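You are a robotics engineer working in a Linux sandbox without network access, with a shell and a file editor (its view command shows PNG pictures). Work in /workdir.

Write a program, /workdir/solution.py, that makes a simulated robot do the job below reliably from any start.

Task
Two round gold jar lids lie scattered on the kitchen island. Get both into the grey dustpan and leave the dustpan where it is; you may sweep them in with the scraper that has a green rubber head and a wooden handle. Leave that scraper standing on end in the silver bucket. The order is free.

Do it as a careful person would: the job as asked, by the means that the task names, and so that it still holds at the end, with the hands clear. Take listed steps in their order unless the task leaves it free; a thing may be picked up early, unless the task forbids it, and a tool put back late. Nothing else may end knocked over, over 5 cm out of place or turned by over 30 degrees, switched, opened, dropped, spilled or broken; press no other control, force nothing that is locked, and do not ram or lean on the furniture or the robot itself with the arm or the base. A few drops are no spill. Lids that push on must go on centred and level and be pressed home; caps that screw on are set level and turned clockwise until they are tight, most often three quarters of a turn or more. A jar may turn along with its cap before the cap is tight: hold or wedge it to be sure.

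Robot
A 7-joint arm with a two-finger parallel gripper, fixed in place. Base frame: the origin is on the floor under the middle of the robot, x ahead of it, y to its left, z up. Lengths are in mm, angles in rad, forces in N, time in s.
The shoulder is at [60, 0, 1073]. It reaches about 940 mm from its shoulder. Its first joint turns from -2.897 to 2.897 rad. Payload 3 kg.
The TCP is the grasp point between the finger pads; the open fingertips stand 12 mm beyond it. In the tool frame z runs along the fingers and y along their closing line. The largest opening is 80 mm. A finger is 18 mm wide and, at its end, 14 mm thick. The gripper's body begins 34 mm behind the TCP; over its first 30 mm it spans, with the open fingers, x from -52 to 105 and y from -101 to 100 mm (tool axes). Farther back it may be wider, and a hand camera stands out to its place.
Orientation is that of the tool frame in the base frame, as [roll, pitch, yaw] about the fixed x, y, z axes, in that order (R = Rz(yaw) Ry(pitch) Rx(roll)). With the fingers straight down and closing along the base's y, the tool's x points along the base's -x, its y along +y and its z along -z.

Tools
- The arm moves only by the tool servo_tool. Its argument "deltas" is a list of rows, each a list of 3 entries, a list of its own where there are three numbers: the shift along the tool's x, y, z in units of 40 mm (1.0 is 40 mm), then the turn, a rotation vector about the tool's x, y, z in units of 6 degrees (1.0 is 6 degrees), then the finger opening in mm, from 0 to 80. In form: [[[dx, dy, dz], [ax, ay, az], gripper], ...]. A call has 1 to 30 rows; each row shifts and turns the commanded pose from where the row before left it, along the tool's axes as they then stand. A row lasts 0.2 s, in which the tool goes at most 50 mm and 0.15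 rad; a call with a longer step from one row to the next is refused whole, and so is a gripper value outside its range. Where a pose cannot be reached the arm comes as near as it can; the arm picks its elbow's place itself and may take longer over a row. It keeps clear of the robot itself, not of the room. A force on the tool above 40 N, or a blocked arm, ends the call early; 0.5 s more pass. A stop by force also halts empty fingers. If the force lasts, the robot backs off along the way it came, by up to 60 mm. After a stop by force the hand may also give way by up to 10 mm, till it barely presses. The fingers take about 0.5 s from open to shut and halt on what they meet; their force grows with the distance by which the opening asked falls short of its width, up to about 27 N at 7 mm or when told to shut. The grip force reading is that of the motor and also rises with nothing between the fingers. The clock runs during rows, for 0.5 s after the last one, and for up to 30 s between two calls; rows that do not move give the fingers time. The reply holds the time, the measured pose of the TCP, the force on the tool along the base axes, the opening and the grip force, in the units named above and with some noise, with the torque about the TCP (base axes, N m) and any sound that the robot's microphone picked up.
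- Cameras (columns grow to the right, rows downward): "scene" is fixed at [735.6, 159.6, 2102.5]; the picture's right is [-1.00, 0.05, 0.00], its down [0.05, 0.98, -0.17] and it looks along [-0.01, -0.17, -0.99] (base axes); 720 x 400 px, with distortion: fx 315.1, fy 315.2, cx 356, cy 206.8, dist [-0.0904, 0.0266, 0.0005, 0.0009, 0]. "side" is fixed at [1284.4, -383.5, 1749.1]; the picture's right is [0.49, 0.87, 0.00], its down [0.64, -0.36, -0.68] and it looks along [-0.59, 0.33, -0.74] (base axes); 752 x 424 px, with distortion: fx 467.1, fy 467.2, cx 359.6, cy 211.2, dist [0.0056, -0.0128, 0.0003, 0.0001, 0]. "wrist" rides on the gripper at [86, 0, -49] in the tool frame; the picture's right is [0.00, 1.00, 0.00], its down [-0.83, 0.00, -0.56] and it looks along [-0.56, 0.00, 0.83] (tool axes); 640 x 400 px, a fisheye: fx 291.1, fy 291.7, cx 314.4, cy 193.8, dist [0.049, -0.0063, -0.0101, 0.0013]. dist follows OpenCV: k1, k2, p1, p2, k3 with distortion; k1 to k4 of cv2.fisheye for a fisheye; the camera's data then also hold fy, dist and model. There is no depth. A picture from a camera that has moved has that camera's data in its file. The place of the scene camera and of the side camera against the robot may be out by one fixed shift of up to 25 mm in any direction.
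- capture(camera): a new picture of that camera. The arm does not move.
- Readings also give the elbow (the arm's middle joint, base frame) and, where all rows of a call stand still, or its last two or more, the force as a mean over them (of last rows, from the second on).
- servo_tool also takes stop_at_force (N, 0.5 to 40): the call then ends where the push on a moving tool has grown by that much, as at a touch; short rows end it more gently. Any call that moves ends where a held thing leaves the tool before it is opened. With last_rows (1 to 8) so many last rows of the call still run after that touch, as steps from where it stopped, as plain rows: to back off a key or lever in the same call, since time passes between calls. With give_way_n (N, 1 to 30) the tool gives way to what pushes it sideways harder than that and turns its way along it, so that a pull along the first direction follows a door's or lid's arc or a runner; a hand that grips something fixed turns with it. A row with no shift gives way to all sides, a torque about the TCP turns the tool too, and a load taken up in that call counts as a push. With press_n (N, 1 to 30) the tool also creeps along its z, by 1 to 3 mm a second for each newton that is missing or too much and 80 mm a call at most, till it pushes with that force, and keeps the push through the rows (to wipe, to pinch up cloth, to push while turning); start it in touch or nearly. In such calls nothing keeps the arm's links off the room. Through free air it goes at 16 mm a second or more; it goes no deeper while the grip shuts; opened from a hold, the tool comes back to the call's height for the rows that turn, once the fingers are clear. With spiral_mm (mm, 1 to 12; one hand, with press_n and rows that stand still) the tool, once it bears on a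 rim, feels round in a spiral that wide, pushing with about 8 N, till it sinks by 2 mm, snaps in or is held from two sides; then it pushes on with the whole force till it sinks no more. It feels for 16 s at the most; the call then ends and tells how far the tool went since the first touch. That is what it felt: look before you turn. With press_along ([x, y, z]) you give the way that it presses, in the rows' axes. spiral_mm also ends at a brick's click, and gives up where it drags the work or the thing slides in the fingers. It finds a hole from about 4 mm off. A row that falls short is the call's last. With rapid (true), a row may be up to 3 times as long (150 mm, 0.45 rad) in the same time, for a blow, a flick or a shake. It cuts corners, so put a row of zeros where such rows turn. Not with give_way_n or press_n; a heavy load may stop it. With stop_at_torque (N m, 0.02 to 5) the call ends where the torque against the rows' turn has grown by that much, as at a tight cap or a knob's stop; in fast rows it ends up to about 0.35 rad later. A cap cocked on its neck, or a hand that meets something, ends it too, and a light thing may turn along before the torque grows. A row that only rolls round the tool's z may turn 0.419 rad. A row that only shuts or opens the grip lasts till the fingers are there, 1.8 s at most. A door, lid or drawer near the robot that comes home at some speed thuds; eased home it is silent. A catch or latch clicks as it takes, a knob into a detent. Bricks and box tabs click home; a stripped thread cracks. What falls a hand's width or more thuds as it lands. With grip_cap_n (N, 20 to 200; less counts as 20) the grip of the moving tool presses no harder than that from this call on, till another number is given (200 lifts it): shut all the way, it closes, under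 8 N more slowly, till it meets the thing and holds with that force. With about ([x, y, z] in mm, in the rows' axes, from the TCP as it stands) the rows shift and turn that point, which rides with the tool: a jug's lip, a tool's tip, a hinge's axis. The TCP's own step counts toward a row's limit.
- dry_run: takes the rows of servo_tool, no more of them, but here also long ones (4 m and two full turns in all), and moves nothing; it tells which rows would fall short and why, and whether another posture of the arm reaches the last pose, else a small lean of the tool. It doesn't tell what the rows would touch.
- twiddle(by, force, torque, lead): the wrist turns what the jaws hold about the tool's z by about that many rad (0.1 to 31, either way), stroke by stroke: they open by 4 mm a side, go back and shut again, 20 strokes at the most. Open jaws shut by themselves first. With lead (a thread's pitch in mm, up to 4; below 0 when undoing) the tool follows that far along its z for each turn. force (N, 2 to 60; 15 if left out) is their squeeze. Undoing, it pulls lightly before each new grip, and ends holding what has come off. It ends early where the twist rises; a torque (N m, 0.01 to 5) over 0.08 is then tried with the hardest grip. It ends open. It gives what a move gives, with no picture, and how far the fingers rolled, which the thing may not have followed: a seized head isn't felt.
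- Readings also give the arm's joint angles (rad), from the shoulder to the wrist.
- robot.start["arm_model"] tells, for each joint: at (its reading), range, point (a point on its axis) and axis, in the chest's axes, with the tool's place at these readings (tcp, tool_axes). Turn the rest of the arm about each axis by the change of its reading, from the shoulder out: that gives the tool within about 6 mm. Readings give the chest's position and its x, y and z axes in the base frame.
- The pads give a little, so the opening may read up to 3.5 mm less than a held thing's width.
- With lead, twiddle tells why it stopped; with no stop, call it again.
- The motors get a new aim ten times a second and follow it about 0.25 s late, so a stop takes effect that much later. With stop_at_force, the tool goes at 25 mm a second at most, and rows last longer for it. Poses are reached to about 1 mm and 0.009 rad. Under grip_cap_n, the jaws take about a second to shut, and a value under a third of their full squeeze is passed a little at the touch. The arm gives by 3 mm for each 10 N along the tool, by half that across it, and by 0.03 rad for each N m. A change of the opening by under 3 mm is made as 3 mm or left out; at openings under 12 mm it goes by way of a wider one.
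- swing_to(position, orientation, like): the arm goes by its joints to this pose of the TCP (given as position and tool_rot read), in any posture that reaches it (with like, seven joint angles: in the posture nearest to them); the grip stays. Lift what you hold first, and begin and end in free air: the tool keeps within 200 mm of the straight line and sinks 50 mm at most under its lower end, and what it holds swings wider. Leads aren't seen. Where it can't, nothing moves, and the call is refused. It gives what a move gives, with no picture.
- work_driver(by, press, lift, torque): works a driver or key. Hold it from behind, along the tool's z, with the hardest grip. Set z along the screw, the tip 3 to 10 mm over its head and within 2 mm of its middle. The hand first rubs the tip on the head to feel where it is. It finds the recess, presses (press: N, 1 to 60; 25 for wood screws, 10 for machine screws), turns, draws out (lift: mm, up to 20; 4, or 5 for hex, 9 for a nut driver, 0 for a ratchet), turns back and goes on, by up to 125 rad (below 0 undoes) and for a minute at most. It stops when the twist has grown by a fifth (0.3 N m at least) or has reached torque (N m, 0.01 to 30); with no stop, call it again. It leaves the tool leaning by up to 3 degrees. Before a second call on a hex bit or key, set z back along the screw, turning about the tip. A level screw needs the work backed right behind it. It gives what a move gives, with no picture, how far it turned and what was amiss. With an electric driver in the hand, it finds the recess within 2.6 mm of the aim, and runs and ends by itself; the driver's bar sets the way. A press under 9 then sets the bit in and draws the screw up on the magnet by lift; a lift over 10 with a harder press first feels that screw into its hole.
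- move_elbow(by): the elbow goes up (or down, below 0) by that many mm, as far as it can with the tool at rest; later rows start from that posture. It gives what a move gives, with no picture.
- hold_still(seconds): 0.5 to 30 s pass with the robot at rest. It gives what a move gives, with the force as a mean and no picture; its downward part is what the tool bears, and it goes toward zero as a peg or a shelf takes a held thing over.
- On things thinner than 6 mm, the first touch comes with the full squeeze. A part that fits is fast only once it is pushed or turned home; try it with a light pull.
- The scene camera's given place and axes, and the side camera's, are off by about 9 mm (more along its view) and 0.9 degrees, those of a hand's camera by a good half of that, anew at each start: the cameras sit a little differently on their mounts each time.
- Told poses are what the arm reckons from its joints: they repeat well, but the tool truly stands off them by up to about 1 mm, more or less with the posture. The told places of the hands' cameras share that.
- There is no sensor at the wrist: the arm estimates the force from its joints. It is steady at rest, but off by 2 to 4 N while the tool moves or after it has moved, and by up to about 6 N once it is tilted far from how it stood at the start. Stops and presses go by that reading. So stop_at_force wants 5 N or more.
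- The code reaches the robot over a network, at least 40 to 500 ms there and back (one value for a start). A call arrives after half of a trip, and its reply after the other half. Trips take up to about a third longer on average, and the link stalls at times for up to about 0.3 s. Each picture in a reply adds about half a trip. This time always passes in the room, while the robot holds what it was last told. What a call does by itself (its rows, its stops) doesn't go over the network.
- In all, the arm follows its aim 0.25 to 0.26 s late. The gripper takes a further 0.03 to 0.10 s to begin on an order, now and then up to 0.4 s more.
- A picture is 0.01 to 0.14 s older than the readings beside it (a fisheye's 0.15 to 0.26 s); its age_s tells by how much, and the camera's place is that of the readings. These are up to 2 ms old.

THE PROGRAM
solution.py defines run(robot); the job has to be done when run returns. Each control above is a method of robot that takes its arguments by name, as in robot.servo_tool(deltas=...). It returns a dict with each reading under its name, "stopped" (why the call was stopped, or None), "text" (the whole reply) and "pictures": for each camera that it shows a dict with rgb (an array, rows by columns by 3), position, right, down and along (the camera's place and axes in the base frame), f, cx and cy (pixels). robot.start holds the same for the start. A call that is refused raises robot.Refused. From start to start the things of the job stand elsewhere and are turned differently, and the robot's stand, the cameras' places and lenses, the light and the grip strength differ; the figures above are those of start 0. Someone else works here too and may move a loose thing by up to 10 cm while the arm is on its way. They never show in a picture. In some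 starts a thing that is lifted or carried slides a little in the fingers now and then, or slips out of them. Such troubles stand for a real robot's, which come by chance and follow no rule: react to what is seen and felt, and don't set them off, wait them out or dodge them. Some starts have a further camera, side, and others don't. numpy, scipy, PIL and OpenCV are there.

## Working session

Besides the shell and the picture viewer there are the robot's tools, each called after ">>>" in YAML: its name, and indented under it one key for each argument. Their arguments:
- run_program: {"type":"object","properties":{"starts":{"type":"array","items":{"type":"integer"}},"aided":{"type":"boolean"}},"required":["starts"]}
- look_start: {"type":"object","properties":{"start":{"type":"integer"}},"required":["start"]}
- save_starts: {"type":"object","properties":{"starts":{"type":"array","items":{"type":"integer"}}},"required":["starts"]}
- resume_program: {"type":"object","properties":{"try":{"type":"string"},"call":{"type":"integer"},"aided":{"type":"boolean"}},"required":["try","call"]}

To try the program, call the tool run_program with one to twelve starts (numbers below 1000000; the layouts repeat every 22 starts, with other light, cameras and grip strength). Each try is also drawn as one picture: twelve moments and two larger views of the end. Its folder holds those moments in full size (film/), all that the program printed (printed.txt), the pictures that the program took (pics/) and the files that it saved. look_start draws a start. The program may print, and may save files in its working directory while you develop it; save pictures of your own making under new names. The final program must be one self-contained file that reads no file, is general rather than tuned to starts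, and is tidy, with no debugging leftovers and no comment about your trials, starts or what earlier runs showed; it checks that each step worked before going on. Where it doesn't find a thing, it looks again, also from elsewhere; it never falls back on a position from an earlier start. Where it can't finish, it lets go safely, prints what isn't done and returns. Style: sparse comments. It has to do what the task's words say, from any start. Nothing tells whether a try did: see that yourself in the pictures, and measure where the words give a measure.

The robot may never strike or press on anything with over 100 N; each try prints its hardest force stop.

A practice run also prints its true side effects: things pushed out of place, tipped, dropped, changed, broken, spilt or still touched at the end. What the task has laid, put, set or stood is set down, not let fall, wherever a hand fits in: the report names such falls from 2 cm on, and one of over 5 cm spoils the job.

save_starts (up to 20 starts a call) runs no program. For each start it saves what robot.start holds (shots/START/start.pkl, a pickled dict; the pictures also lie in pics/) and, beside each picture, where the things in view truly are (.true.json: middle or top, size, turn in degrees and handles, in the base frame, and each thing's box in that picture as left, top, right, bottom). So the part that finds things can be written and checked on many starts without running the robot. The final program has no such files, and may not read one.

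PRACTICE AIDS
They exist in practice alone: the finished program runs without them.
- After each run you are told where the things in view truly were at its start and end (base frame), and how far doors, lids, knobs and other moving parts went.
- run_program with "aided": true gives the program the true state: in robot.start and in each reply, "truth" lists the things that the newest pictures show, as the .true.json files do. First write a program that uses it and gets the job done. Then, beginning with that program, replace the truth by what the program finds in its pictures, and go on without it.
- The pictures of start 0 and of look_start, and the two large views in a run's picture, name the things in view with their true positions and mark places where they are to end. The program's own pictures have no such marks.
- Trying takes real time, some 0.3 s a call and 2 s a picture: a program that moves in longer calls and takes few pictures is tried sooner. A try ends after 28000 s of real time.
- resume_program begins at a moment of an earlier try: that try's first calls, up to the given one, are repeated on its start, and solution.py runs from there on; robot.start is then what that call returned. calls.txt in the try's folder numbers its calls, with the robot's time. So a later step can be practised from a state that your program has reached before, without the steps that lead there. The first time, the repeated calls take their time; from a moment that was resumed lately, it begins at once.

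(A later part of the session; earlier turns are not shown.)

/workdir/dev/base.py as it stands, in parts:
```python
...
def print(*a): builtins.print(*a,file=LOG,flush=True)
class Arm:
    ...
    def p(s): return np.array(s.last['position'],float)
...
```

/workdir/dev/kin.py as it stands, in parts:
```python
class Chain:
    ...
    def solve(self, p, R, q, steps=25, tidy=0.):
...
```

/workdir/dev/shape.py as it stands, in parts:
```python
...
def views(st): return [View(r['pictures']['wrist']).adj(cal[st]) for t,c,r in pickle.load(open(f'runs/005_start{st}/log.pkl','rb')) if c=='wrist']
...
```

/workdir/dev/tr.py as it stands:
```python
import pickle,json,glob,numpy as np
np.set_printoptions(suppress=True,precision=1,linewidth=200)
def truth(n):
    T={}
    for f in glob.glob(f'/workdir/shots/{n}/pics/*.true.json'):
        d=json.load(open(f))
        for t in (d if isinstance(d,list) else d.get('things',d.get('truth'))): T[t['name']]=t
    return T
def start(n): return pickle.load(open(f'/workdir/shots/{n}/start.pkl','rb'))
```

```bash
cd /workdir; sed -i "s/for t in (d if.*/for t in d['things']:\n            if 'centre' in t or t['name'] not in T: T[t['name']]=t/" dev/tr.py; cat dev/lay.py; python - <<'E'
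import sys; sys.path.insert(0,'dev')
from tr import *
for k,t in truth(0).items(): print(t)
E
```

```text
import pickle,json,glob,numpy as np,cv2
out=[]
for i in range(22):
    t={}
    for f in sorted(glob.glob(f'shots/{i}/pics/*.true.json')):
        for th in json.load(open(f))['things']: t.setdefault(th['name'],th)
    a=np.array(t['salsa jar lid']['centre'][:2]); yaw=np.radians(t['salsa jar lid']['yaw']+90)
    R=np.array([[np.cos(yaw),np.sin(yaw)],[-np.sin(yaw),np.cos(yaw)]])
    T=lambda p: R@(np.array(p[:2])-a)+[670,140]
    sc=t['bowl scraper']; y=np.radians(sc['yaw']); d=np.array([np.cos(y),np.sin(y)])
    c=np.array(sc['centre'][:2]); sh=np.array([60,0])
    print(i,'shoulder',T(sh).round(),'baseyaw',round(-np.degrees(yaw)),'pan',T(t['dustpan']['centre']).round(),'scr',T(c).round(),round((sc['yaw']-np.degrees(yaw)+180)%360-180),'r head end/ handle end',np.linalg.norm(c+140*d-sh).round(),np.linalg.norm(c-140*d-sh).round())
{'name': 'salsa jar lid', 'centre': [740.0, 30.0, 922.0], 'size': [61.0, 61.0, 15.0], 'yaw': 180.0, 'tilt': 0, 'foot_top_z': [915.0, 930.0], 'box': [339, 219, 355, 235]}
{'name': 'dustpan', 'centre': [850.0, 318.0, 947.0], 'size': [343.0, 245.0, 64.0], 'yaw': -90.0, 'tilt': 0, 'foot_top_z': [915.0, 979.0], 'handles': [[850.0, 436.0, 964.0]], 'box': [284, 258, 356, 362]}
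{'name': 'pesto jar lid', 'centre': [830.0, -20.0, 922.0], 'size': [54.0, 54.0, 15.0], 'yaw': 180.0, 'tilt': 0, 'foot_top_z': [915.0, 930.0], 'box': [314, 208, 330, 222]}
{'name': 'bowl scraper', 'centre': [940.0, -101.0, 919.0], 'size': [280.0, 53.0, 9.0], 'yaw': 180.0, 'tilt': 0, 'foot_top_z': [915.0, 924.0], 'box': [255, 187, 329, 201]}
{'name': 'ice bucket', 'top': [780.0, -210.0, 919.0], 'size': [107.0, 107.0], 'yaw': 180.0}
```

```bash
cd /workdir; cat >> dev/tr.py <<'E'
def things(n):
    T=truth(n); a=np.array(T['salsa jar lid']['centre'][:2]); yaw=np.radians(T['salsa jar lid']['yaw']+90)
    R=np.array([[np.cos(yaw),-np.sin(yaw)],[np.sin(yaw),np.cos(yaw)]]); W=lambda p: a+R@(np.array(p)-[670,140])
    sc=T['bowl scraper']; pan=T['dustpan']; py=np.radians(pan['yaw'])
    return dict(lids=[np.array(T[k]['centre'][:2]) for k in ('salsa jar lid','pesto jar lid')],scraper=np.r_[sc['centre'][:2],np.radians(sc['yaw'])],
      pan=np.r_[np.array(pan['centre'][:2])+171*np.array([np.cos(py),np.sin(py)]),py],bucket=W([910,180]),vase=W([670,590]),W=W)
E
python - <<'E'
import sys; sys.path.insert(0,'dev')
from tr import *
pol=lambda p:'(%3.0f,%4.0f°)'%(np.hypot(p[0]-60,p[1]),np.degrees(np.arctan2(p[1],p[0]-60)))
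for n in range(22):
    t=things(n); s=start(n); c=s['pictures']['scene']; P=np.array(c['position']); a=np.array(c['along']); h=P+a*(915-P[2])/a[2]
    y=t['scraper'][2]; d=np.array([np.cos(y),np.sin(y)]); C=t['scraper'][:2]; B=t['bucket']
    rel=B-C
    print(n,'aim',pol(h),'tcp',pol(s['position']),int(s['position'][2]),'head',pol(C+140*d),'end',pol(C-140*d),'B',pol(B),'inscr',(int(rel@d),int(rel@[-d[1],d[0]])),'lip',pol(t['pan']),int(np.degrees(t['pan'][2])),'lids',*[pol(l) for l in t['lids']])
E
```

```text
0 aim (666,  -4°) tcp (384, -49°) 1298 head (747,  -8°) end (1025,  -6°) B (750, -16°) inscr (160, 109) lip (804,  11°) -90 lids (681,   3°) (770,  -1°)
1 aim (540,  12°) tcp (490,  53°) 1217 head (696,  28°) end (957,  21°) B (869,  12°) inscr (-86, 157) lip (553,  27°) 0 lids (626,  13°) (699,  19°)
2 aim (505,  26°) tcp (356,   5°) 1243 head (743,  29°) end (990,  20°) B (869,  12°) inscr (-70, 163) lip (553,  27°) 0 lids (626,  13°) (699,  19°)
3 aim (515,  24°) tcp (344,  -4°) 1189 head (768,  15°) end (883,  33°) B (869,  12°) inscr (160, 108) lip (553,  27°) 0 lids (626,  13°) (699,  19°)
4 aim (513,  19°) tcp (464,  48°) 1226 head (945,  20°) end (701,  30°) B (869,  12°) inscr (114, -145) lip (553,  27°) 0 lids (626,  13°) (699,  19°)
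5 aim (544,  31°) tcp (381,  61°) 1211 head (709,  35°) end (942,  24°) B (881,  15°) inscr (-140, 148) lip (577,  31°) 0 lids (639,  17°) (717,  23°)
6 aim (584,  71°) tcp (420, 104°) 1280 head (851,  75°) end (1072,  65°) B (896,  59°) inscr (-36, 171) lip (588,  75°) 45 lids (654,  61°) (730,  67°)
7 aim (553,  32°) tcp (362,  55°) 1272 head (783,  24°) end (1048,  18°) B (860,   9°) inscr (10, 195) lip (521,  38°) -1 lids (617,   8°) (684,  15°)
8 aim (640,   2°) tcp (443, -47°) 1191 head (871, -10°) end (872,   9°) B (750, -16°) inscr (202, -136) lip (804,  11°) -90 lids (681,   3°) (770,  -1°)
9 aim (627,  28°) tcp (467,  47°) 1250 head (644,  37°) end (883,  26°) B (881,  15°) inscr (-198, 162) lip (577,  31°) 0 lids (639,  17°) (717,  23°)
10 aim (544,  21°) tcp (474,  47°) 1210 head (702,  28°) end (955,  20°) B (869,  12°) inscr (-96, 143) lip (553,  27°) 0 lids (626,  13°) (699,  19°)
11 aim (497,  14°) tcp (341, -20°) 1280 head (685,  22°) end (958,  18°) B (860,   9°) inscr (-58, 155) lip (532,  22°) 0 lids (617,   8°) (684,  15°)
12 aim (612,  76°) tcp (489,  97°) 1285 head (679,  79°) end (927,  69°) B (896,  59°) inscr (-161, 161) lip (588,  75°) 45 lids (654,  61°) (730,  67°)
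13 aim (609,  27°) tcp (505,  31°) 1194 head (640,  29°) end (903,  22°) B (869,  12°) inscr (-137, 153) lip (553,  27°) 0 lids (626,  13°) (699,  19°)
14 aim (585,   2°) tcp (381, -37°) 1277 head (747,  -8°) end (1025,  -6°) B (750, -16°) inscr (160, 109) lip (804,  11°) -90 lids (681,   3°) (770,  -1°)
15 aim (585,   1°) tcp (414, -48°) 1198 head (747,  -8°) end (1025,  -6°) B (750, -16°) inscr (160, 108) lip (804,  11°) -90 lids (681,   3°) (770,  -1°)
16 aim (565,  25°) tcp (443,   0°) 1198 head (765,  31°) end (987,  19°) B (869,  12°) inscr (-93, 161) lip (553,  27°) 0 lids (626,  13°) (699,  19°)
17 aim (654,   9°) tcp (464,   7°) 1213 head (747,  -8°) end (1025,  -6°) B (750, -16°) inscr (160, 108) lip (804,  11°) -90 lids (681,   3°) (770,  -1°)
18 aim (596,  24°) tcp (427,  20°) 1244 head (757,  30°) end (983,  19°) B (869,  12°) inscr (-90, 152) lip (553,  27°) 0 lids (626,  13°) (699,  19°)
19 aim (561,  34°) tcp (519,  69°) 1272 head (682,  30°) end (935,  21°) B (869,  12°) inscr (-118, 161) lip (553,  27°) 0 lids (626,  13°) (699,  19°)
20 aim (500,  20°) tcp (381,  43°) 1276 head (880,  20°) end (615,  27°) B (860,   9°) inscr (149, -179) lip (532,  22°) 0 lids (617,   8°) (684,  15°)
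21 aim (561,  26°) tcp (423, -27°) 1201 head (768,  15°) end (883,  33°) B (869,  12°) inscr (160, 108) lip (553,  27°) 0 lids (626,  13°) (699,  19°)
```

```bash
cd /workdir; cat dev/cal3.py; python - <<'E'
import sys,pickle; sys.path.insert(0,'dev')
from cam import *
C=pickle.load(open('dev/cal2.pkl','rb')); print({k:np.round(v,3) for k,v in C.items()})
L=pickle.load(open('runs/005_start1/log.pkl','rb')); print([(t,c) for t,c,r in L]); print(L[0][2].keys())
ims=[]
for n in (0,3,7,13):
    L=pickle.load(open(f'runs/005_start{n}/log.pkl','rb'))
    r=[r for t,c,r in L if c=='wrist'][1]
    ims.append(cv2.resize(r['pictures']['wrist']['rgb'][...,::-1],None,fx=1,fy=1))
cv2.imwrite('dev/m1.png',np.vstack([np.hstack(ims[:2]),np.hstack(ims[2:])]))
E
```

```text
import sys; sys.path.insert(0,'dev')
from cam import *
import pickle,glob
cal=pickle.load(open('dev/cal2.pkl','rb'))
A0=np.array([[0,1,0],[-0.8274,0,-0.5616],[-0.5616,0,0.8274]]); C0=np.array([85.8,0,-48.6])
acc=[]
for st,x in cal.items():
    L=pickle.load(open(f'runs/005_start{st}/log.pkl','rb'))
    pic=dict([r for t,c,r in L if c=='wrist'][1]['pictures']['wrist']); pic.update(position=C0,right=A0[0],down=A0[1],along=A0[2])
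    v=View(pic).adj(x)
    Y,Z=np.meshgrid(np.arange(-80,80,0.125),np.arange(20,-45,-0.125))
    uv=v.proj(np.stack([np.full_like(Y,9),Y,Z],-1)).astype(np.float32)
    acc.append(cv2.remap(v.rgb,uv[...,0],uv[...,1],cv2.INTER_CUBIC))
def grid(im):
    im=im.copy()
    for y in range(-80,80,10): cv2.line(im,((y+80)*8,0),((y+80)*8,520),(255,0,0),1); cv2.putText(im,str(y),((y+80)*8+2,12),0,0.4,(255,255,0))
    for z in range(20,-45,-10): cv2.line(im,(0,(20-z)*8),(1280,(20-z)*8),(255,0,0),1); cv2.putText(im,str(z),(640,(20-z)*8-2),0,0.4,(255,255,0))
    return im
cv2.imwrite('dev/m1.png',np.vstack([grid(np.mean(acc,0).astype(np.uint8)),grid(acc[2])])[...,::-1])
{0: array([-3.7 , -1.11, -5.54, -0.  ,  0.  , -0.01]), 1: array([ -2.19,  -1.91, -10.01,  -0.01,   0.01,  -0.  ]), 13: array([ 4.23, -0.29,  6.13, -0.01,  0.01,  0.01]), 17: array([-1.52, -6.34,  5.96, -0.01, -0.  ,  0.  ]), 3: array([-6.48, -0.53,  2.83, -0.01, -0.  , -0.  ]), 6: array([ 0.62,  2.93, -6.39, -0.01,  0.  , -0.  ]), 7: array([-1.26, -1.89,  6.83, -0.  ,  0.01,  0.01]), 8: array([-2.02, -1.68, -4.  , -0.01,  0.  , -0.  ])}
[('', 'wrist'), ('', 'scene'), ('', 'wrist'), ('', 'scene'), ('', 'side'), ('', 'wrist'), ('', 'scene'), ('', 'wrist'), ('', 'wrist'), ('', 'wrist'), ('', 'wrist'), ('', 'wrist'), ('', 'scene'), ('', 'side'), ('', 'wrist'), ('', 'scene'), ('', 'side')]
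dict_keys(['stopped', 'text', 'taken', 'truth', 'pictures'])
```

View /workdir/dev/m1.png

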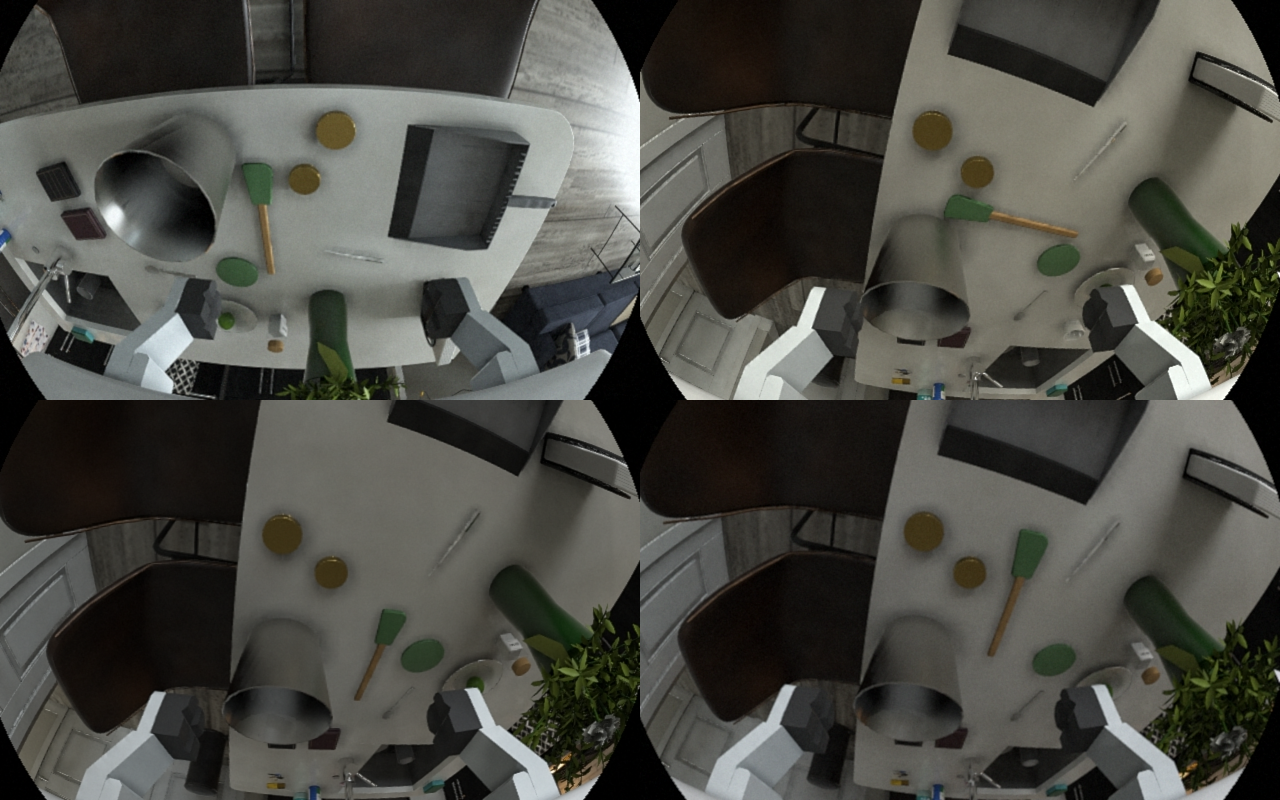

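```bash
mkdir -p /workdir/src; cd /workdir; cat > src/a_head.py <<'E'
"""Puts two jar lids into the dustpan and stands the scraper in the bucket.

Lengths are in mm and angles in rad, in the robot's base frame unless noted.
"""
import itertools
import time

import cv2
import numpy as np
from scipy import ndimage
from scipy.spatial.transform import Rotation as Rot

COUNTER = 915.0
LID_HEIGHT = 15.0
SCRAPER_HALF, SCRAPER_THICK, NECK = 140.0, 9.0, 57.0
RIM_Z, RIM_R, FLOOR_Z, FLOOR_R = COUNTER + 170, 90.0, COUNTER + 4, 76.0
PAN_HALF, PAN_DEPTH, PAN_WALL, LIP = 121.0, 213.0, 58.0, 45.0
UP = np.array([0.0, 0.0, 1.0])


class Failed(Exception):
    """A step did not work out; the job may try it again."""


def grid(*axes):
    return np.array(list(itertools.product(*axes)), float)


def ramp(x, low, high):
    return np.clip((x - low) / (high - low), 0, 1)


def toward(angle):
    return np.stack([np.cos(angle), np.sin(angle), np.zeros_like(angle)], -1)


def turn(axis, angle):
    return Rot.from_rotvec(np.asarray(angle, float)[..., None] * axis).as_matrix()


def at_height(xy, z):
    xy = np.asarray(xy, float)[..., :2]
    return np.concatenate([xy, np.broadcast_to(z, xy.shape[:-1])[..., None]], -1)


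def to_local(points, pose):
    """Points in the frame of a thing that lies at pose = (x, y, yaw) on the counter."""
    return (points - at_height(pose, COUNTER)) @ turn(UP, pose[2])


def climb(score, seeds, step, keep=5, rounds=14):
    """Pattern search from the best seeds. Returns the results and their scores, best first."""
    first = np.concatenate([score(seeds[k:k + 3000]) for k in range(0, len(seeds), 3000)])
    x = seeds[np.argsort(-first)[:keep]]
    moves = grid(*[(0, -1, 1)] * len(step)) * step
    for k in range(rounds):
        trial = x[:, None] + moves * 0.75 ** k
        value = score(trial.reshape(-1, len(step))).reshape(len(x), -1)
        x, best = trial[np.arange(len(x)), value.argmax(1)], value.max(1)
    order = np.argsort(-best)
    return x[order], best[order]


E
cat > src/b_see.py <<'E'
class View:
    """One picture, its camera, and maps of the colours that matter."""

    def __init__(self, picture, shift=np.zeros(3)):
        u, _, vt = np.linalg.svd(np.array([picture[k] for k in ("right", "down", "along")], float))
        self.axes = u @ vt
        self.place = np.array(picture["position"], float) + shift
        self.focal = np.array([picture["f"], picture.get("fy", picture["f"])])
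        self.centre = np.array([picture["cx"], picture["cy"]])
        self.dist = np.array(picture.get("dist", np.zeros(5)), float)
        self.fisheye = picture.get("model") == "fisheye"

        rgb = cv2.GaussianBlur(np.asarray(picture["rgb"], np.float32), (0, 0), 0.8) + 4
        rows, cols = np.indices(rgb.shape[:2])
        self.hidden = self.fisheye & (np.hypot(cols - self.centre[0], rows - self.centre[1]) > 312)
        grey = rgb.mean(2)
        plain = rgb[(grey >= np.percentile(grey, 55)) & (rgb.max(2) < max(245, np.percentile(rgb.max(2), 80)))]
        log = np.log(rgb / np.median(plain / plain[:, 1:2], 0))
        red, yellow = log[..., 0] - log[..., 1], log[..., 1] - log[..., 2]
        self.light = log[..., 1] - np.log(np.median(plain[:, 1]))
        self.strength, self.hue = np.hypot(red, yellow), np.degrees(np.arctan2(yellow, red))
        self.gold = self.colour(78, 15, 0.5)
        self.wood = self.colour(58, 20, 0.35)
        self.green = self.colour(135, 25, 0.35)

    def colour(self, hue, width, strength):
        return ramp(self.strength, 0.08, strength) * ramp(np.abs(self.hue - hue), 1.5 * width, 0.5 * width)

    def project(self, points):
        x, y, z = np.moveaxis((points - self.place) @ self.axes.T, -1, 0)
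        if self.fisheye:
            r = np.hypot(x, y) + 1e-9
            t = np.minimum(np.arctan2(r, z), 1.4)
            gain = t * np.polyval([*self.dist[3::-1], 1], t * t) / r
        else:
            z = np.maximum(z, 1)
            gain = np.polyval([*self.dist[1::-1], 1], np.minimum((x * x + y * y) / z ** 2, 2.5)) / z
        return np.stack([x * gain, y * gain], -1) * self.focal + self.centre

    def sample(self, image, points):
        """The image's values at these points; NaN where they can't be seen."""
        u, v = np.moveaxis(self.project(points), -1, 0)
        return ndimage.map_coordinates(np.where(self.hidden, np.nan, image), [v, u], order=1, cval=np.nan)

    def hide(self, corners):
        mask = np.zeros(self.hidden.shape, np.uint8)
        cv2.fillConvexPoly(mask, cv2.convexHull(self.project(corners).astype(np.int32)), 1)
        self.hidden = self.hidden | (mask > 0)

    def spots(self, image, z, level, spacing):
        """Places at height z, within the arm's surroundings, where the image exceeds the level."""
        xy = grid(*[np.arange(-1250, 1250, spacing)] * 2)
        xy = xy[(np.linalg.norm(xy - self.place[:2], axis=1) < 800) & (np.linalg.norm(xy, axis=1) < 1200)]
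        return xy[self.sample(image, at_height(xy, z)) > level]

    def contrast(self, image, points, normals, reach):
        """How much higher the image is just inside each edge point than just outside."""
        steps = [self.sample(image, points - d * normals) - self.sample(image, points + d * normals) for d in reach]
        return np.mean(steps, 0)

    def outline(self, image, poses, edge, reach):
        """Contrast along the silhouette of an upright-sided thing. Edge rows: x, y, normal's angle, height."""
        points = at_height(poses, COUNTER)[:, None] + at_height(edge, 0) @ turn(UP, poses[:, 2]).transpose(0, 2, 1)
        normals = toward(poses[:, 2:3] + edge[:, 2])
        points[..., 2] += np.where(((self.place - points) * normals).sum(-1) > 0, 1, edge[:, 3])
        return self.contrast(image, points, normals, reach)


def edge(start, end, count, mirrored=True):
    """Outline rows from start to end, each (x, y, height), with the outside on the right hand."""
    x, y, z = np.linspace(start, end, count).T
    angle = np.full(count, np.arctan2(start[0] - end[0], end[1] - start[1]))
    return np.r_[np.c_[x, y, angle, z], np.c_[x, -y, -angle, z]] if mirrored else np.c_[x, y, angle, z]


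HEAD_EDGE = np.r_[edge((132, 26, 8), (62, 19, 8), 5), edge((140, 6, 8), (140, 18, 8), 2), edge((57, 15, 8), (57, 13, 8), 1)]
HANDLE_EDGE = np.r_[edge((45, 8.5, 8), (-132, 8.5, 8), 8), edge((-140, 3, 8), (-140, 2, 8), 1)]
PAN_FRONT = edge((0, 10, 2), (0, PAN_HALF - 8, 2), 6)
PAN_SIDES = np.r_[edge((-8, PAN_HALF, 4), (-151, PAN_HALF, PAN_WALL), 6), edge((-175, PAN_HALF, PAN_WALL), (-200, PAN_HALF, PAN_WALL), 2)]
PAN_BACK = edge((-PAN_DEPTH, PAN_HALF - 12, PAN_WALL), (-PAN_DEPTH, 35, PAN_WALL), 3)
LIP_BACK = edge((-LIP, 95, 2), (-LIP, 10, 2), 4)


def average(values):
    return np.nan_to_num(values).mean(-1)


def camera_shift(picture, tcp, R):
    """Where the hand camera truly sits against its told place (tool axes), judged by the open fingers."""
    view = View(picture)
    marks = np.array([[9, 49.5, z, 0, -1, 0] for z in (-3, 0, 3, 6, 9)] + [[x, 49.5, -5, 0, 0, 1] for x in (-7, -4, -1, 2, 5, 7)]
                     + [[9, 54.5, z, 0, 1, 0] for z in (-2, 2, 6, 9)] + [[9, y, 11, 0, 0, 1] for y in (43, 46, 48, 51, 53)], float)
    marks = np.r_[marks, marks * [1, -1, 1, 1, -1, 1]]
    against_pad = np.tile(np.arange(20) < 11, 2)

    def score(shifts):
        steps = view.contrast(view.light, tcp + (marks[:, :3] - shifts[:, None]) @ R.T, marks[:, 3:] @ R.T, (0.5, 1.2))
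        return average(np.tanh(2 * np.where(against_pad, steps, np.abs(steps))))

    shifts, scores = climb(score, grid(*[np.arange(-14, 14.1, 1.4)] * 3), np.full(3, 0.7))
    return shifts[0], scores[0]


def find_lids(view):
    """Rows of x, y, radius, best first."""
    angle = np.linspace(0, 2 * np.pi, 24, endpoint=False)

    def score(lids):
        normals = np.broadcast_to(toward(angle), (len(lids), 24, 3))
        points = at_height(lids, COUNTER + 2)[:, None] + normals * np.clip(lids[:, 2], 24, 34)[:, None, None]
        points[..., 2] += np.where(((view.place - points) * normals).sum(-1) > 0, 0, LID_HEIGHT - 2)
        return average(view.contrast(view.gold, points, normals, (1.5, 4, 9)))

    found = []
    seeds = view.spots(view.gold, COUNTER + 8, 0.5, 6)
    while len(seeds) and len(found) < 6:
        lids, scores = climb(score, np.c_[seeds, np.full(len(seeds), 29)], np.array([4, 4, 2]), keep=2)
        if scores[0] < 0.3:
            break
        found.append(np.r_[lids[0], scores[0]])
        seeds = seeds[np.linalg.norm(seeds - lids[0, :2], axis=1) > 42]
    return found


def find_scraper(view):
    """The lying scraper's middle and the direction of its head, or None."""
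    def score(heads):
        poses = np.c_[heads[:, :2] - 100 * toward(heads[:, 2])[:, :2], heads[:, 2]]
        head = average(view.outline(view.green, poses, HEAD_EDGE, (1.5, 4, 10)))
        handle = average(view.outline(view.wood, poses, HANDLE_EDGE, (1.5, 4, 8)))
        return (head + handle) / 4 + np.minimum(head, handle) / 2

    seeds = view.spots(view.green * (view.light > -1.6), COUNTER + 8, 0.6, 12)
    seeds = np.c_[seeds.repeat(90, 0), np.tile(np.radians(np.arange(0, 360, 4)), len(seeds))]
    seeds = seeds[view.sample(view.wood, at_height(seeds, COUNTER + 8) - 90 * toward(seeds[:, 2])) > 0.3]
    if not len(seeds):
        return None
    heads, scores = climb(score, seeds, np.array([5, 5, 0.03]))
    return np.r_[heads[0, :2] - 100 * toward(heads[0, 2])[:2], heads[0, 2], scores[0]]


def find_pan(view):
    """The middle of the lip's front edge and the direction of the mouth, or None."""
    def score(poses):
        parts = [average(np.tanh(view.outline(-view.light, poses, rows, (2, 5, 12)) / level))
                 for rows, level in ((PAN_FRONT, 0.8), (PAN_SIDES, 0.5), (PAN_BACK, 0.5), (LIP_BACK, 0.4))]
        return np.dot([0.35, 0.3, 0.1, 0.25], parts)

    lips = view.spots(-view.light, COUNTER + 2, 0.6, 14)
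    yaw = np.tile(np.radians(np.arange(0, 360, 8)), len(lips))
    seeds = np.c_[lips.repeat(45, 0) + LIP / 2 * toward(yaw)[:, :2], yaw]
    for x, y, sign in ((20, 0, 1), (-80, 0, 0), (20, 70, 1), (20, -70, 1)):
        places = at_height(seeds, COUNTER + 2)
        lip = view.sample(view.light, places + turn(UP, seeds[:, 2]) @ [-LIP / 2, y, 0])
        seeds = seeds[~(view.sample(view.light, places + turn(UP, seeds[:, 2]) @ [x, y, 0]) - lip < 0.1 + 0.4 * sign)]
    if not len(seeds):
        return None
    poses, scores = climb(score, seeds, np.array([6, 6, 0.05]))
    return np.r_[poses[0], scores[0]]


def find_bucket(views, near=None):
    """The bucket's middle, from its rim and sides, or None."""
    normals = toward(np.linspace(0, 2 * np.pi, 48, endpoint=False))
    along = np.cross(UP, normals)

    def score(places):
        total = 0
        for view in views:
            rim = at_height(places, RIM_Z)[:, None] + (RIM_R - 1.5) * normals
            across = np.abs(view.contrast(view.light, rim, normals, (3,)))
            lengthwise = np.abs(view.contrast(view.light, rim, along, (3,)))
            total = total + average((across - lengthwise) / (across + lengthwise + 0.12))
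        return total / len(views)

    span = np.arange(-1100, 1100, 6) if near is None else np.arange(-150, 150, 4)
    seeds = grid(span, span) + (0 if near is None else near)
    seeds = seeds[np.isfinite(views[-1].sample(views[-1].light, at_height(seeds, RIM_Z))) & (np.linalg.norm(seeds, axis=1) < 1100)]
    if not len(seeds):
        return None
    places, scores = climb(score, seeds, np.array([3, 3]), keep=12)
    far = np.linalg.norm(places - places[0], axis=1) > 20
    return np.r_[places[0], scores[0], scores[far].max(initial=0)]


E
cat > dev/ld.py <<'E'
import glob,pickle,sys,json
sys.path.insert(0,'/workdir/dev')
for f in sorted(glob.glob('/workdir/src/*.py')): exec(compile(open(f).read(),f,'exec'))
np.set_printoptions(suppress=True,precision=2,linewidth=200)
from tr import things,start,truth
A0=np.array([[0,1,0],[-0.8274,0,-0.5616],[-0.5616,0,0.8274]]); C0=np.array([85.8,0,-48.6])
def toolof(pic):
    A=View(pic).axes; R=A.T@A0; u,_,vt=np.linalg.svd(R); R=u@vt
    return np.array(pic['position'])-R@C0,R
def wrists(n):
    return [r['pictures']['wrist'] for t,c,r in pickle.load(open(f'/workdir/runs/005_start{n}/log.pkl','rb')) if c=='wrist']
E
cat > dev/t1.py <<'E'
from ld import *
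cal=pickle.load(open('dev/cal2.pkl','rb'))
for n,x in cal.items():
    tr=A0.T@x[:3]
    # equivalent pure shift at the fingers
    c=A0@(np.array([5,0,0])-C0); eq=A0.T@(x[:3]+np.cross(x[3:],c))
    out=[]
    for p in [start(n)['pictures']['wrist']]+wrists(n):
        tcp,R=toolof(p); s,sc=camera_shift(p,tcp,R); out.append(np.r_[s,sc])
    out=np.array(out); m=np.median(out,0); print(n,'eq',eq,'med',m,'dev',np.abs(out-m)[:,:3].max(1).round(1),out[:,3].min().round(2))
E
time python dev/t1.py
```

```text
0 eq [ 3.8 -3.3 -4.3] med [ 4.6 -3.1 -5.6  0.8] dev [0.2 0.4 0.4 0.  0.1 0.  0.  0.1 0.2 0.1] 0.68
1 eq [ 6.7 -1.4 -8. ] med [ 6.8 -1.9 -8.6  0.8] dev [0.1 0.2 0.1 0.1 0.  0.1 0.1 0.2 0.1 0.6] 0.64
13 eq [-3.4  4.5  4.9] med [-2.3  4.2  3.8  0.8] dev [0.  0.2 0.4 0.3 0.3 0.1 0.2 0.1 0.4 3.8] 0.65
17 eq [ 1.4 -1.7  7.7] med [ 1.2 -1.8  7.2  0.8] dev [0.1 0.1 0.2 0.2 0.3 0.1 0.  0.1 0.3 0.1] 0.71
3 eq [-1.5 -6.5  2.1] med [-1.9 -7.4  4.   0.8] dev [0.  0.4 0.2 0.3 0.1 0.2 0.1 0.1 0.1 0.6] 0.61
6 eq [ 0.9  0.9 -7.4] med [ 1.4  0.1 -8.   0.8] dev [0.2 0.1 0.1 0.1 0.1 0.1 0.2 0.  0.2 0.7] 0.59
7 eq [-2.4 -0.2  6.5] med [-2.1 -0.4  5.7  0.8] dev [0.1 0.2 0.1 0.1 0.1 0.1 0.1 0.1 0.4 0.5] 0.63
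8 eq [ 3.4 -2.  -2.8] med [ 4.5 -2.4 -3.9  0.8] dev [0.4 0.2 0.5 0.  0.1 0.1 0.  0.2 0.1 0.2] 0.69
real	0m21.845s
user	0m19.467s
sys	0m1.028s
```

```bash
cd /workdir; cat >> dev/ld.py <<'E'
def wview(p,shift,gap=80):
    tcp,R=toolof(p); v=View(p,R@shift)
    for side in (1,-1):
        c=np.r_[grid((-13,12),(gap/2-2,gap/2+17),(13,)),grid((-15,15),(gap/2+2,gap/2+32),(-20,)),grid((-15,15),(gap/2+2,gap/2+32),(-36,))]*[1,side,1]
        v.hide(tcp+c@R.T)
    v.hide(tcp+grid((-40,36),np.linspace(-100,100,9),(-32,))@R.T)
    return v
def calib(n):
    return np.median([camera_shift(p,*toolof(p))[0] for p in wrists(n)[:3]],0)
wrap=lambda a:(a+np.pi)%(2*np.pi)-np.pi
E
cat > dev/t2.py <<'E'
from ld import *
for n in map(int,sys.argv[1:]):
    T=things(n); sh=calib(n); print('start',n)
    for k,p in enumerate([start(n)['pictures']['wrist']]+wrists(n)):
        t0=time.time(); v=wview(p,sh); s='%d z%4.0f '%(k,v.place[2])
        for l in find_lids(v):
            e=min([l[:2]-t for t in T['lids']],key=np.linalg.norm); s+='L(%.0f,%.0f r%.0f %.2f) '%(*e,l[2],l[3])
        x=find_scraper(v)
        if x is not None: s+='| S(%.0f,%.0f,%.1f° %.2f) '%(*(x[:2]-T['scraper'][:2]),np.degrees(wrap(x[2]-T['scraper'][2])),x[3])
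        x=find_pan(v)
        if x is not None: s+='| P(%.0f,%.0f,%.1f° %.2f) '%(*(x[:2]-T['pan'][:2]),np.degrees(wrap(x[2]-T['pan'][2])),x[3])
        x=find_bucket([v])
        if x is not None: s+='| B(%.0f,%.0f %.2f/%.2f) '%(*(x[:2]-T['bucket']),x[2],x[3])
        print(s,'%.1fs'%(time.time()-t0))
E
python dev/t2.py 0 1 3 7
```

```text
start 0
0 z1353 | P(-468,-57,-89.5° 0.53) | B(-389,144 0.35/0.26)  1.3s
1 z1334 | P(-212,-346,91.1° 0.51) | B(-392,131 0.34/0.00)  0.9s
2 z1349 L(-2,-0 r29 0.88) L(-3,-1 r25 0.87) | S(-4,0,-0.2° 0.76) | P(-6,-1,0.0° 0.87) | B(-0,-1 0.61/0.27)  0.9s
3 z1376 L(-1,1 r29 0.88) L(-2,1 r26 0.86) | S(-0,1,-0.3° 0.59) | P(-5,1,-0.7° 0.80) | B(-1,-0 0.59/0.34)  0.9s
4 z1376 L(-1,1 r29 0.87) L(-2,1 r26 0.87) | S(-0,1,-0.3° 0.57) | P(-5,1,-0.6° 0.81) | B(-0,-0 0.56/0.33)  0.9s
5 z1277 L(-2,1 r29 0.91) L(-2,1 r26 0.90) | S(-3,2,-0.1° 0.76) | P(-6,1,1.1° 0.89) | B(-41,354 0.24/0.23)  0.8s
6 z1277 L(-2,1 r29 0.92) L(-2,1 r26 0.90) | S(-3,2,-0.1° 0.76) | P(-6,0,1.2° 0.89) | B(-20,413 0.25/0.23)  0.8s
7 z1154 L(-1,0 r30 0.98) L(-2,0 r26 0.95) | S(-1,-0,-0.5° 0.40) | P(-3,0,-1.9° 0.59) | B(-3,178 0.19/0.11)  0.6s
8 z1186 L(-0,-3 r30 0.92) L(-1,-3 r26 0.92) | S(-3,13,5.8° 0.16) | P(-3,-2,-0.0° 0.67) | B(-26,80 0.20/0.20)  0.8s
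9 z1249 L(2,0 r30 0.94) L(2,-0 r26 0.92) | S(2,-0,-0.0° 0.59) | P(0,-1,-0.5° 0.88) | B(2,-1 0.41/0.25)  0.8s
start 1
0 z1275 L(-11,-2 r24 0.56) L(-10,-3 r28 0.46) | S(-119,-94,-113.1° 0.10) | P(-4,2,-0.8° 0.80) | B(-583,129 0.26/0.23)  0.8s
1 z1355 L(0,-7 r29 0.77) | P(-0,-6,-0.3° 0.93) | B(-517,58 0.29/0.29)  0.8s
2 z1352 L(-4,-5 r29 0.89) L(-4,-6 r26 0.88) | S(-5,-7,-0.3° 0.69) | P(-3,-8,-0.2° 0.75) | B(-299,-1 0.22/0.21)  1.0s
3 z1352 L(-4,-5 r29 0.90) L(-4,-6 r26 0.89) | S(-5,-7,-0.3° 0.70) | P(-3,-7,-0.0° 0.75) | B(-299,0 0.23/0.23)  1.1s
4 z1323 L(-1,-5 r26 0.91) L(0,-3 r28 0.49) | S(-1,-6,-0.2° 0.75) | P(-168,472,21.1° 0.56) | B(-0,-3 0.62/0.20)  0.9s
5 z1281 L(-5,-2 r29 0.91) L(-5,-2 r26 0.91) | S(-6,-3,-0.3° 0.76) | P(-2,-4,-1.6° 0.51) | B(-137,321 0.22/0.19)  0.9s
6 z1214 L(0,-4 r30 0.98) L(1,-4 r26 0.93) | S(1,-3,0.9° 0.38) | P(2,-8,0.0° 0.73) | B(-387,-23 0.19/0.18)  0.9s
7 z1157 L(-1,-2 r30 0.98) L(-2,-2 r27 0.96) | S(-1,-1,0.5° 0.40) | P(236,-342,-152.1° 0.36) | B(-229,18 0.12/0.10)  0.7s
8 z1189 L(3,-2 r30 0.93) L(4,-3 r26 0.93) | S(6,-0,0.1° 0.69) | P(552,-102,-76.1° 0.50) | B(9,-1 0.40/0.21)  0.7s
9 z1253 L(3,4 r30 0.96) L(3,4 r26 0.93) | S(4,6,0.2° 0.56) | P(152,-471,0.4° 0.38) | B(-213,37 0.18/0.18)  0.7s
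start 3
0 z1235 L(-5,-2 r29 0.86) | S(-104,-201,136.5° 0.06) | P(-2,-8,0.4° 0.82) | B(-511,-344 0.29/0.27)  0.8s
1 z1339 L(-4,-3 r28 0.86) | P(-2,-3,-0.3° 0.92) | B(-518,63 0.25/0.24)  0.8s
2 z1340 L(-4,-0 r29 0.90) L(-4,-1 r26 0.89) | S(-5,-3,-0.1° 0.72) | P(-3,-3,-0.0° 0.75) | B(8,-331 0.23/0.21)  1.0s
3 z1340 L(-4,-0 r29 0.90) L(-4,-1 r26 0.89) | S(-5,-3,-0.1° 0.73) | P(-3,-3,0.1° 0.75) | B(-36,-296 0.25/0.22)  0.9s
4 z1312 L(-2,-1 r26 0.91) L(-0,1 r28 0.45) | S(-3,-3,-0.3° 0.79) | P(-172,476,21.1° 0.55) | B(-3,-4 0.58/0.21)  0.9s
5 z1268 L(-4,2 r29 0.92) L(-4,1 r26 0.91) | S(-5,0,-0.4° 0.77) | P(-1,-3,0.9° 0.44) | B(-392,-120 0.18/0.18)  0.9s
6 z1200 L(-1,-0 r30 0.98) L(-0,-1 r26 0.93) | S(-1,-1,-0.2° 0.46) | P(-1,-6,-0.2° 0.71) | B(-204,12 0.20/0.15)  0.8s
7 z1144 L(-2,1 r30 0.99) L(-2,0 r26 0.95) | S(-3,1,-0.2° 0.48) | P(234,-334,-152.4° 0.36) | B(-251,48 0.08/0.08)  0.7s
8 z1180 L(2,-3 r30 0.94) L(2,-4 r26 0.94) | S(2,-4,-0.0° 0.73) | P(2,-7,-0.1° 0.67) | B(6,-0 0.43/0.20)  0.9s
9 z1238 L(2,4 r30 0.96) L(3,3 r26 0.94) | S(3,4,-0.3° 0.86) | P(153,-295,-1.3° 0.42) | B(-145,-133 0.19/0.16)  0.9s
start 7
0 z1316 L(1,-8 r29 0.79) L(-1,-8 r25 0.75) | P(-0,-7,0.8° 0.82) | B(-656,345 0.32/0.25)  0.8s
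1 z1338 L(10,-6 r30 0.84) L(10,-5 r26 0.81) | P(5,-5,0.8° 0.91) | B(-594,176 0.26/0.23)  0.7s
2 z1337 L(-0,-6 r29 0.89) L(-1,-7 r26 0.89) | S(-3,-7,0.4° 0.66) | P(1,-9,0.9° 0.59) | B(-223,-167 0.23/0.21)  1.1s
3 z1337 L(0,-6 r29 0.89) L(-1,-7 r26 0.88) | S(-3,-7,0.5° 0.65) | P(1,-9,0.9° 0.59) | B(-222,-169 0.19/0.19)  1.1s
4 z1337 L(0,-6 r29 0.89) L(-1,-7 r26 0.89) | S(-3,-7,0.5° 0.65) | P(1,-9,0.9° 0.59) | B(-223,-166 0.24/0.21)  0.9s
5 z1266 L(-2,-4 r30 0.91) L(-4,-4 r26 0.91) | S(-5,-5,0.5° 0.63) | P(78,-298,91.7° 0.45) | B(-210,-116 0.20/0.18)  0.9s
6 z1199 L(2,-3 r30 0.98) L(2,-3 r26 0.94) | P(5,-9,-0.1° 0.69) | B(-261,15 0.16/0.14)  0.6s
7 z1142 L(-0,-2 r30 0.98) L(-1,-3 r26 0.96) | P(261,-294,91.5° 0.37) | B(-267,53 0.08/0.08)  0.6s
8 z1176 L(3,-0 r30 0.94) L(3,0 r26 0.93) | S(8,7,1.3° 0.49) | P(634,-222,-77.4° 0.48) | B(6,4 0.30/0.19)  0.7s
9 z1236 L(0,4 r30 0.96) L(-0,4 r26 0.94) | S(-20,7,2.0° 0.17) | P(109,-287,89.5° 0.38) | B(-143,-134 0.18/0.16)  0.8s
```

```bash
cd /workdir; cat >> src/b_see.py <<'E'
def find_foliage(view):
    """Mask of the largest leafy patch in the picture, filled out to its convex hull."""
    leafy = ((view.colour(120, 35, 0.25) > 0.5) & (view.light < -0.5)).astype(np.uint8)
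    leafy = cv2.morphologyEx(cv2.morphologyEx(leafy, cv2.MORPH_OPEN, np.ones((2, 2))), cv2.MORPH_CLOSE, np.ones((7, 7)))
    count, labels, stats, _ = cv2.connectedComponentsWithStats(leafy)
    mask = np.zeros_like(leafy)
    if count > 1 and stats[1:, cv2.CC_STAT_AREA].max() > 1500:
        patch = (labels == 1 + stats[1:, cv2.CC_STAT_AREA].argmax()).astype(np.uint8)
        cv2.fillConvexPoly(mask, cv2.convexHull(cv2.findNonZero(patch)), 1)
    return mask.astype(np.float32)


E
cat > dev/t3.py <<'E'
from ld import *
ims=[];A=[]
for n in range(40):
    p=start(n)['pictures']['scene']; v=View(p); m=find_foliage(v); A.append(int(m.sum()))
    im=p['rgb'][...,::-1].copy(); cs,_=cv2.findContours(m.astype(np.uint8),0,1); cv2.drawContours(im,cs,-1,(0,255,255),2)
    u=v.project(np.r_[things(n)['vase'],1250]).astype(int); pad=cv2.copyMakeBorder(im,150,150,150,150,0)
    ims.append(cv2.resize(pad[u[1]+30:u[1]+270,u[0]+30:u[0]+270],(160,160),interpolation=cv2.INTER_AREA))
print(A)
cv2.imwrite('dev/m1.png',np.vstack([np.hstack(ims[k:k+8]) for k in range(0,40,8)]))
E
python dev/t3.py
```

```text
Traceback (most recent call last):
  File "/workdir/dev/t3.py", line 7, in <module>
    ims.append(cv2.resize(pad[u[1]+30:u[1]+270,u[0]+30:u[0]+270],(160,160),interpolation=cv2.INTER_AREA))
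               ~~~~~~~~~~^^^^^^^^^^^^^^^^^^^^^^^^^^^^^^^^^^^^^^^^^^^^^^^^^^^^^^^^^^^^^^^^^^^^^^^^^^^^^^^
cv2.error: OpenCV(4.12.0) /io/opencv/modules/imgproc/src/resize.cpp:4208: error: (-215:Assertion failed) !ssize.empty() in function 'resize'
```

View /workdir/dev/m1.png

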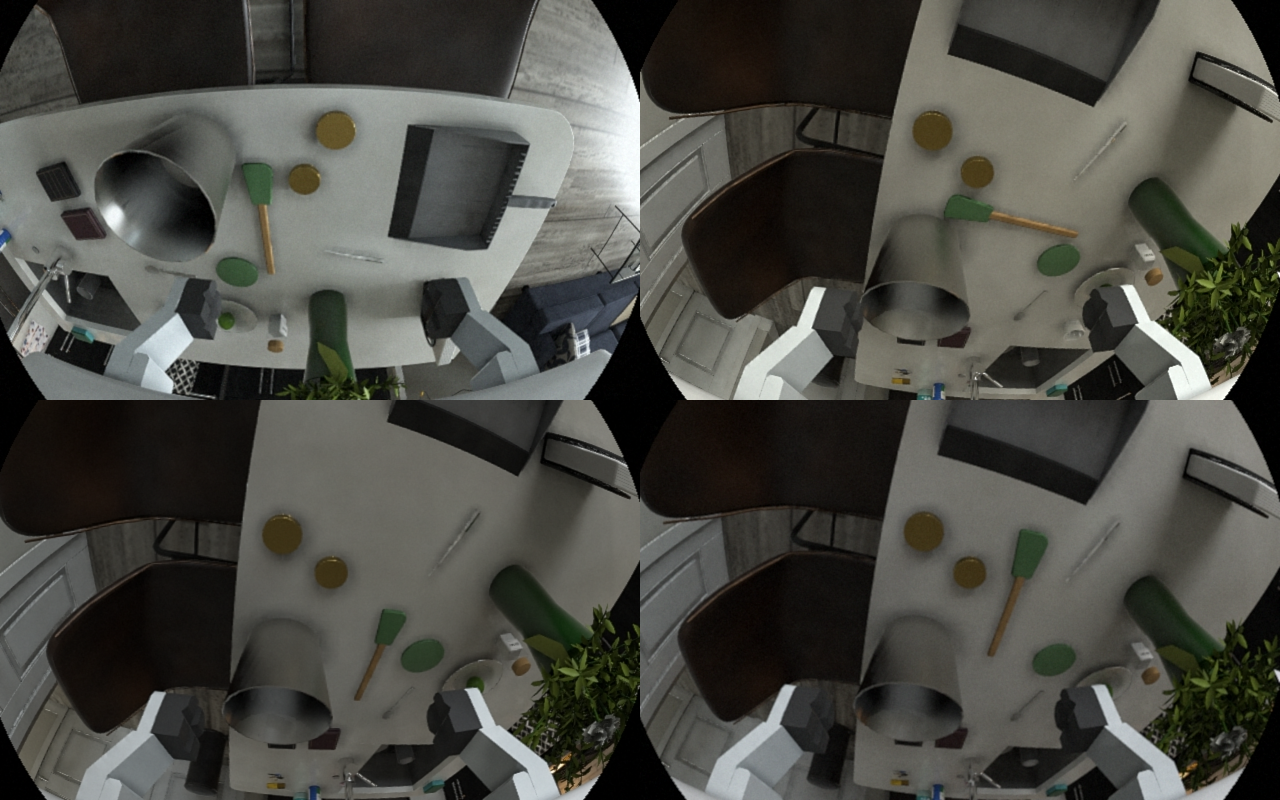

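```bash
cd /workdir; cat > dev/t3.py <<'E'
from ld import *
ims=[]
for n in range(40):
    p=start(n)['pictures']['scene']; v=View(p); m=find_foliage(v); W=things(n)['W']
    sh=np.linalg.solve(np.c_[W([1,0])-W([0,0]),W([0,1])-W([0,0])],v.place[:2]-W([0,0]))
    print(n,p['rgb'].shape[:2],int(p['f']),sh.round(),int(v.place[2]),'plant px',v.project(np.r_[W([670,590]),1250]).round(),'near',v.project(np.r_[W([670,410]),1250]).round(),int(m.sum()))
    im=p['rgb'][...,::-1].copy(); cs,_=cv2.findContours(m.astype(np.uint8),0,1); cv2.drawContours(im,cs,-1,(0,255,255),2)
    ims.append(cv2.resize(im,(320,180),interpolation=cv2.INTER_AREA))
cv2.imwrite('dev/m1.png',np.vstack([np.hstack(ims[k:k+4]) for k in range(0,16,4)]))
E
python dev/t3.py | head -24
```

```text
0 (400, 720) 315 [540. 136.] 2102 plant px [191. 221.] near [254. 218.] 8053
1 (400, 720) 472 [361. 342.] 1940 plant px [ 87. 324.] near [180. 239.] 28844
2 (400, 720) 322 [924. 231.] 1918 plant px [518. 218.] near [440. 217.] 13269
3 (400, 720) 437 [642.  96.] 1962 plant px [565.  81.] near [498. 150.] 18811
4 (400, 720) 508 [560. 534.] 2281 plant px [301. 373.] near [299. 281.] 6687
5 (400, 720) 508 [608.  76.] 1957 plant px [548.  11.] near [500. 107.] 15624
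6 (400, 720) 494 [628. 330.] 2001 plant px [408. 438.] near [354. 328.] 6614
7 (400, 720) 508 [423.  60.] 2004 plant px [380.   2.] near [420.  87.] 9920
8 (400, 720) 296 [458. 220.] 2027 plant px [194. 269.] near [255. 236.] 10278
9 (400, 720) 508 [571. 341.] 1958 plant px [217. 395.] near [270. 275.] 19362
10 (400, 720) 320 [397. 175.] 1953 plant px [194. 127.] near [267. 133.] 12360
11 (400, 720) 426 [648. 290.] 1973 plant px [470. 414.] near [395. 333.] 7071
12 (400, 720) 508 [440.  21.] 1938 plant px [320. -39.] near [371.  43.] 6283
13 (400, 720) 508 [442. -78.] 1909 plant px [314. -31.] near [357.  43.] 4796
14 (400, 720) 320 [509. 384.] 2007 plant px [248. 369.] near [289. 295.] 9544
15 (400, 720) 313 [605. 178.] 2074 plant px [247. 371.] near [286. 312.] 7999
16 (400, 720) 325 [371. 224.] 1957 plant px [209. 132.] near [283. 135.] 10103
17 (400, 720) 414 [802. 276.] 1936 plant px [559. 377.] near [471. 304.] 10950
18 (400, 720) 508 [994. 513.] 2225 plant px [481. 268.] near [404. 219.] 14981
19 (400, 720) 336 [611. 224.] 1985 plant px [486. 146.] near [434. 203.] 9941
20 (400, 720) 367 [698. 114.] 1959 plant px [541. 139.] near [473. 183.] 14183
21 (400, 720) 508 [475.  85.] 1967 plant px [307. -45.] near [362.  44.] 6724
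22 (400, 720) 332 [428. 224.] 1966 plant px [173. 207.] near [249. 188.] 14775
23 (400, 720) 508 [676. -73.] 1915 plant px [510.   7.] near [477.  89.] 15504
```

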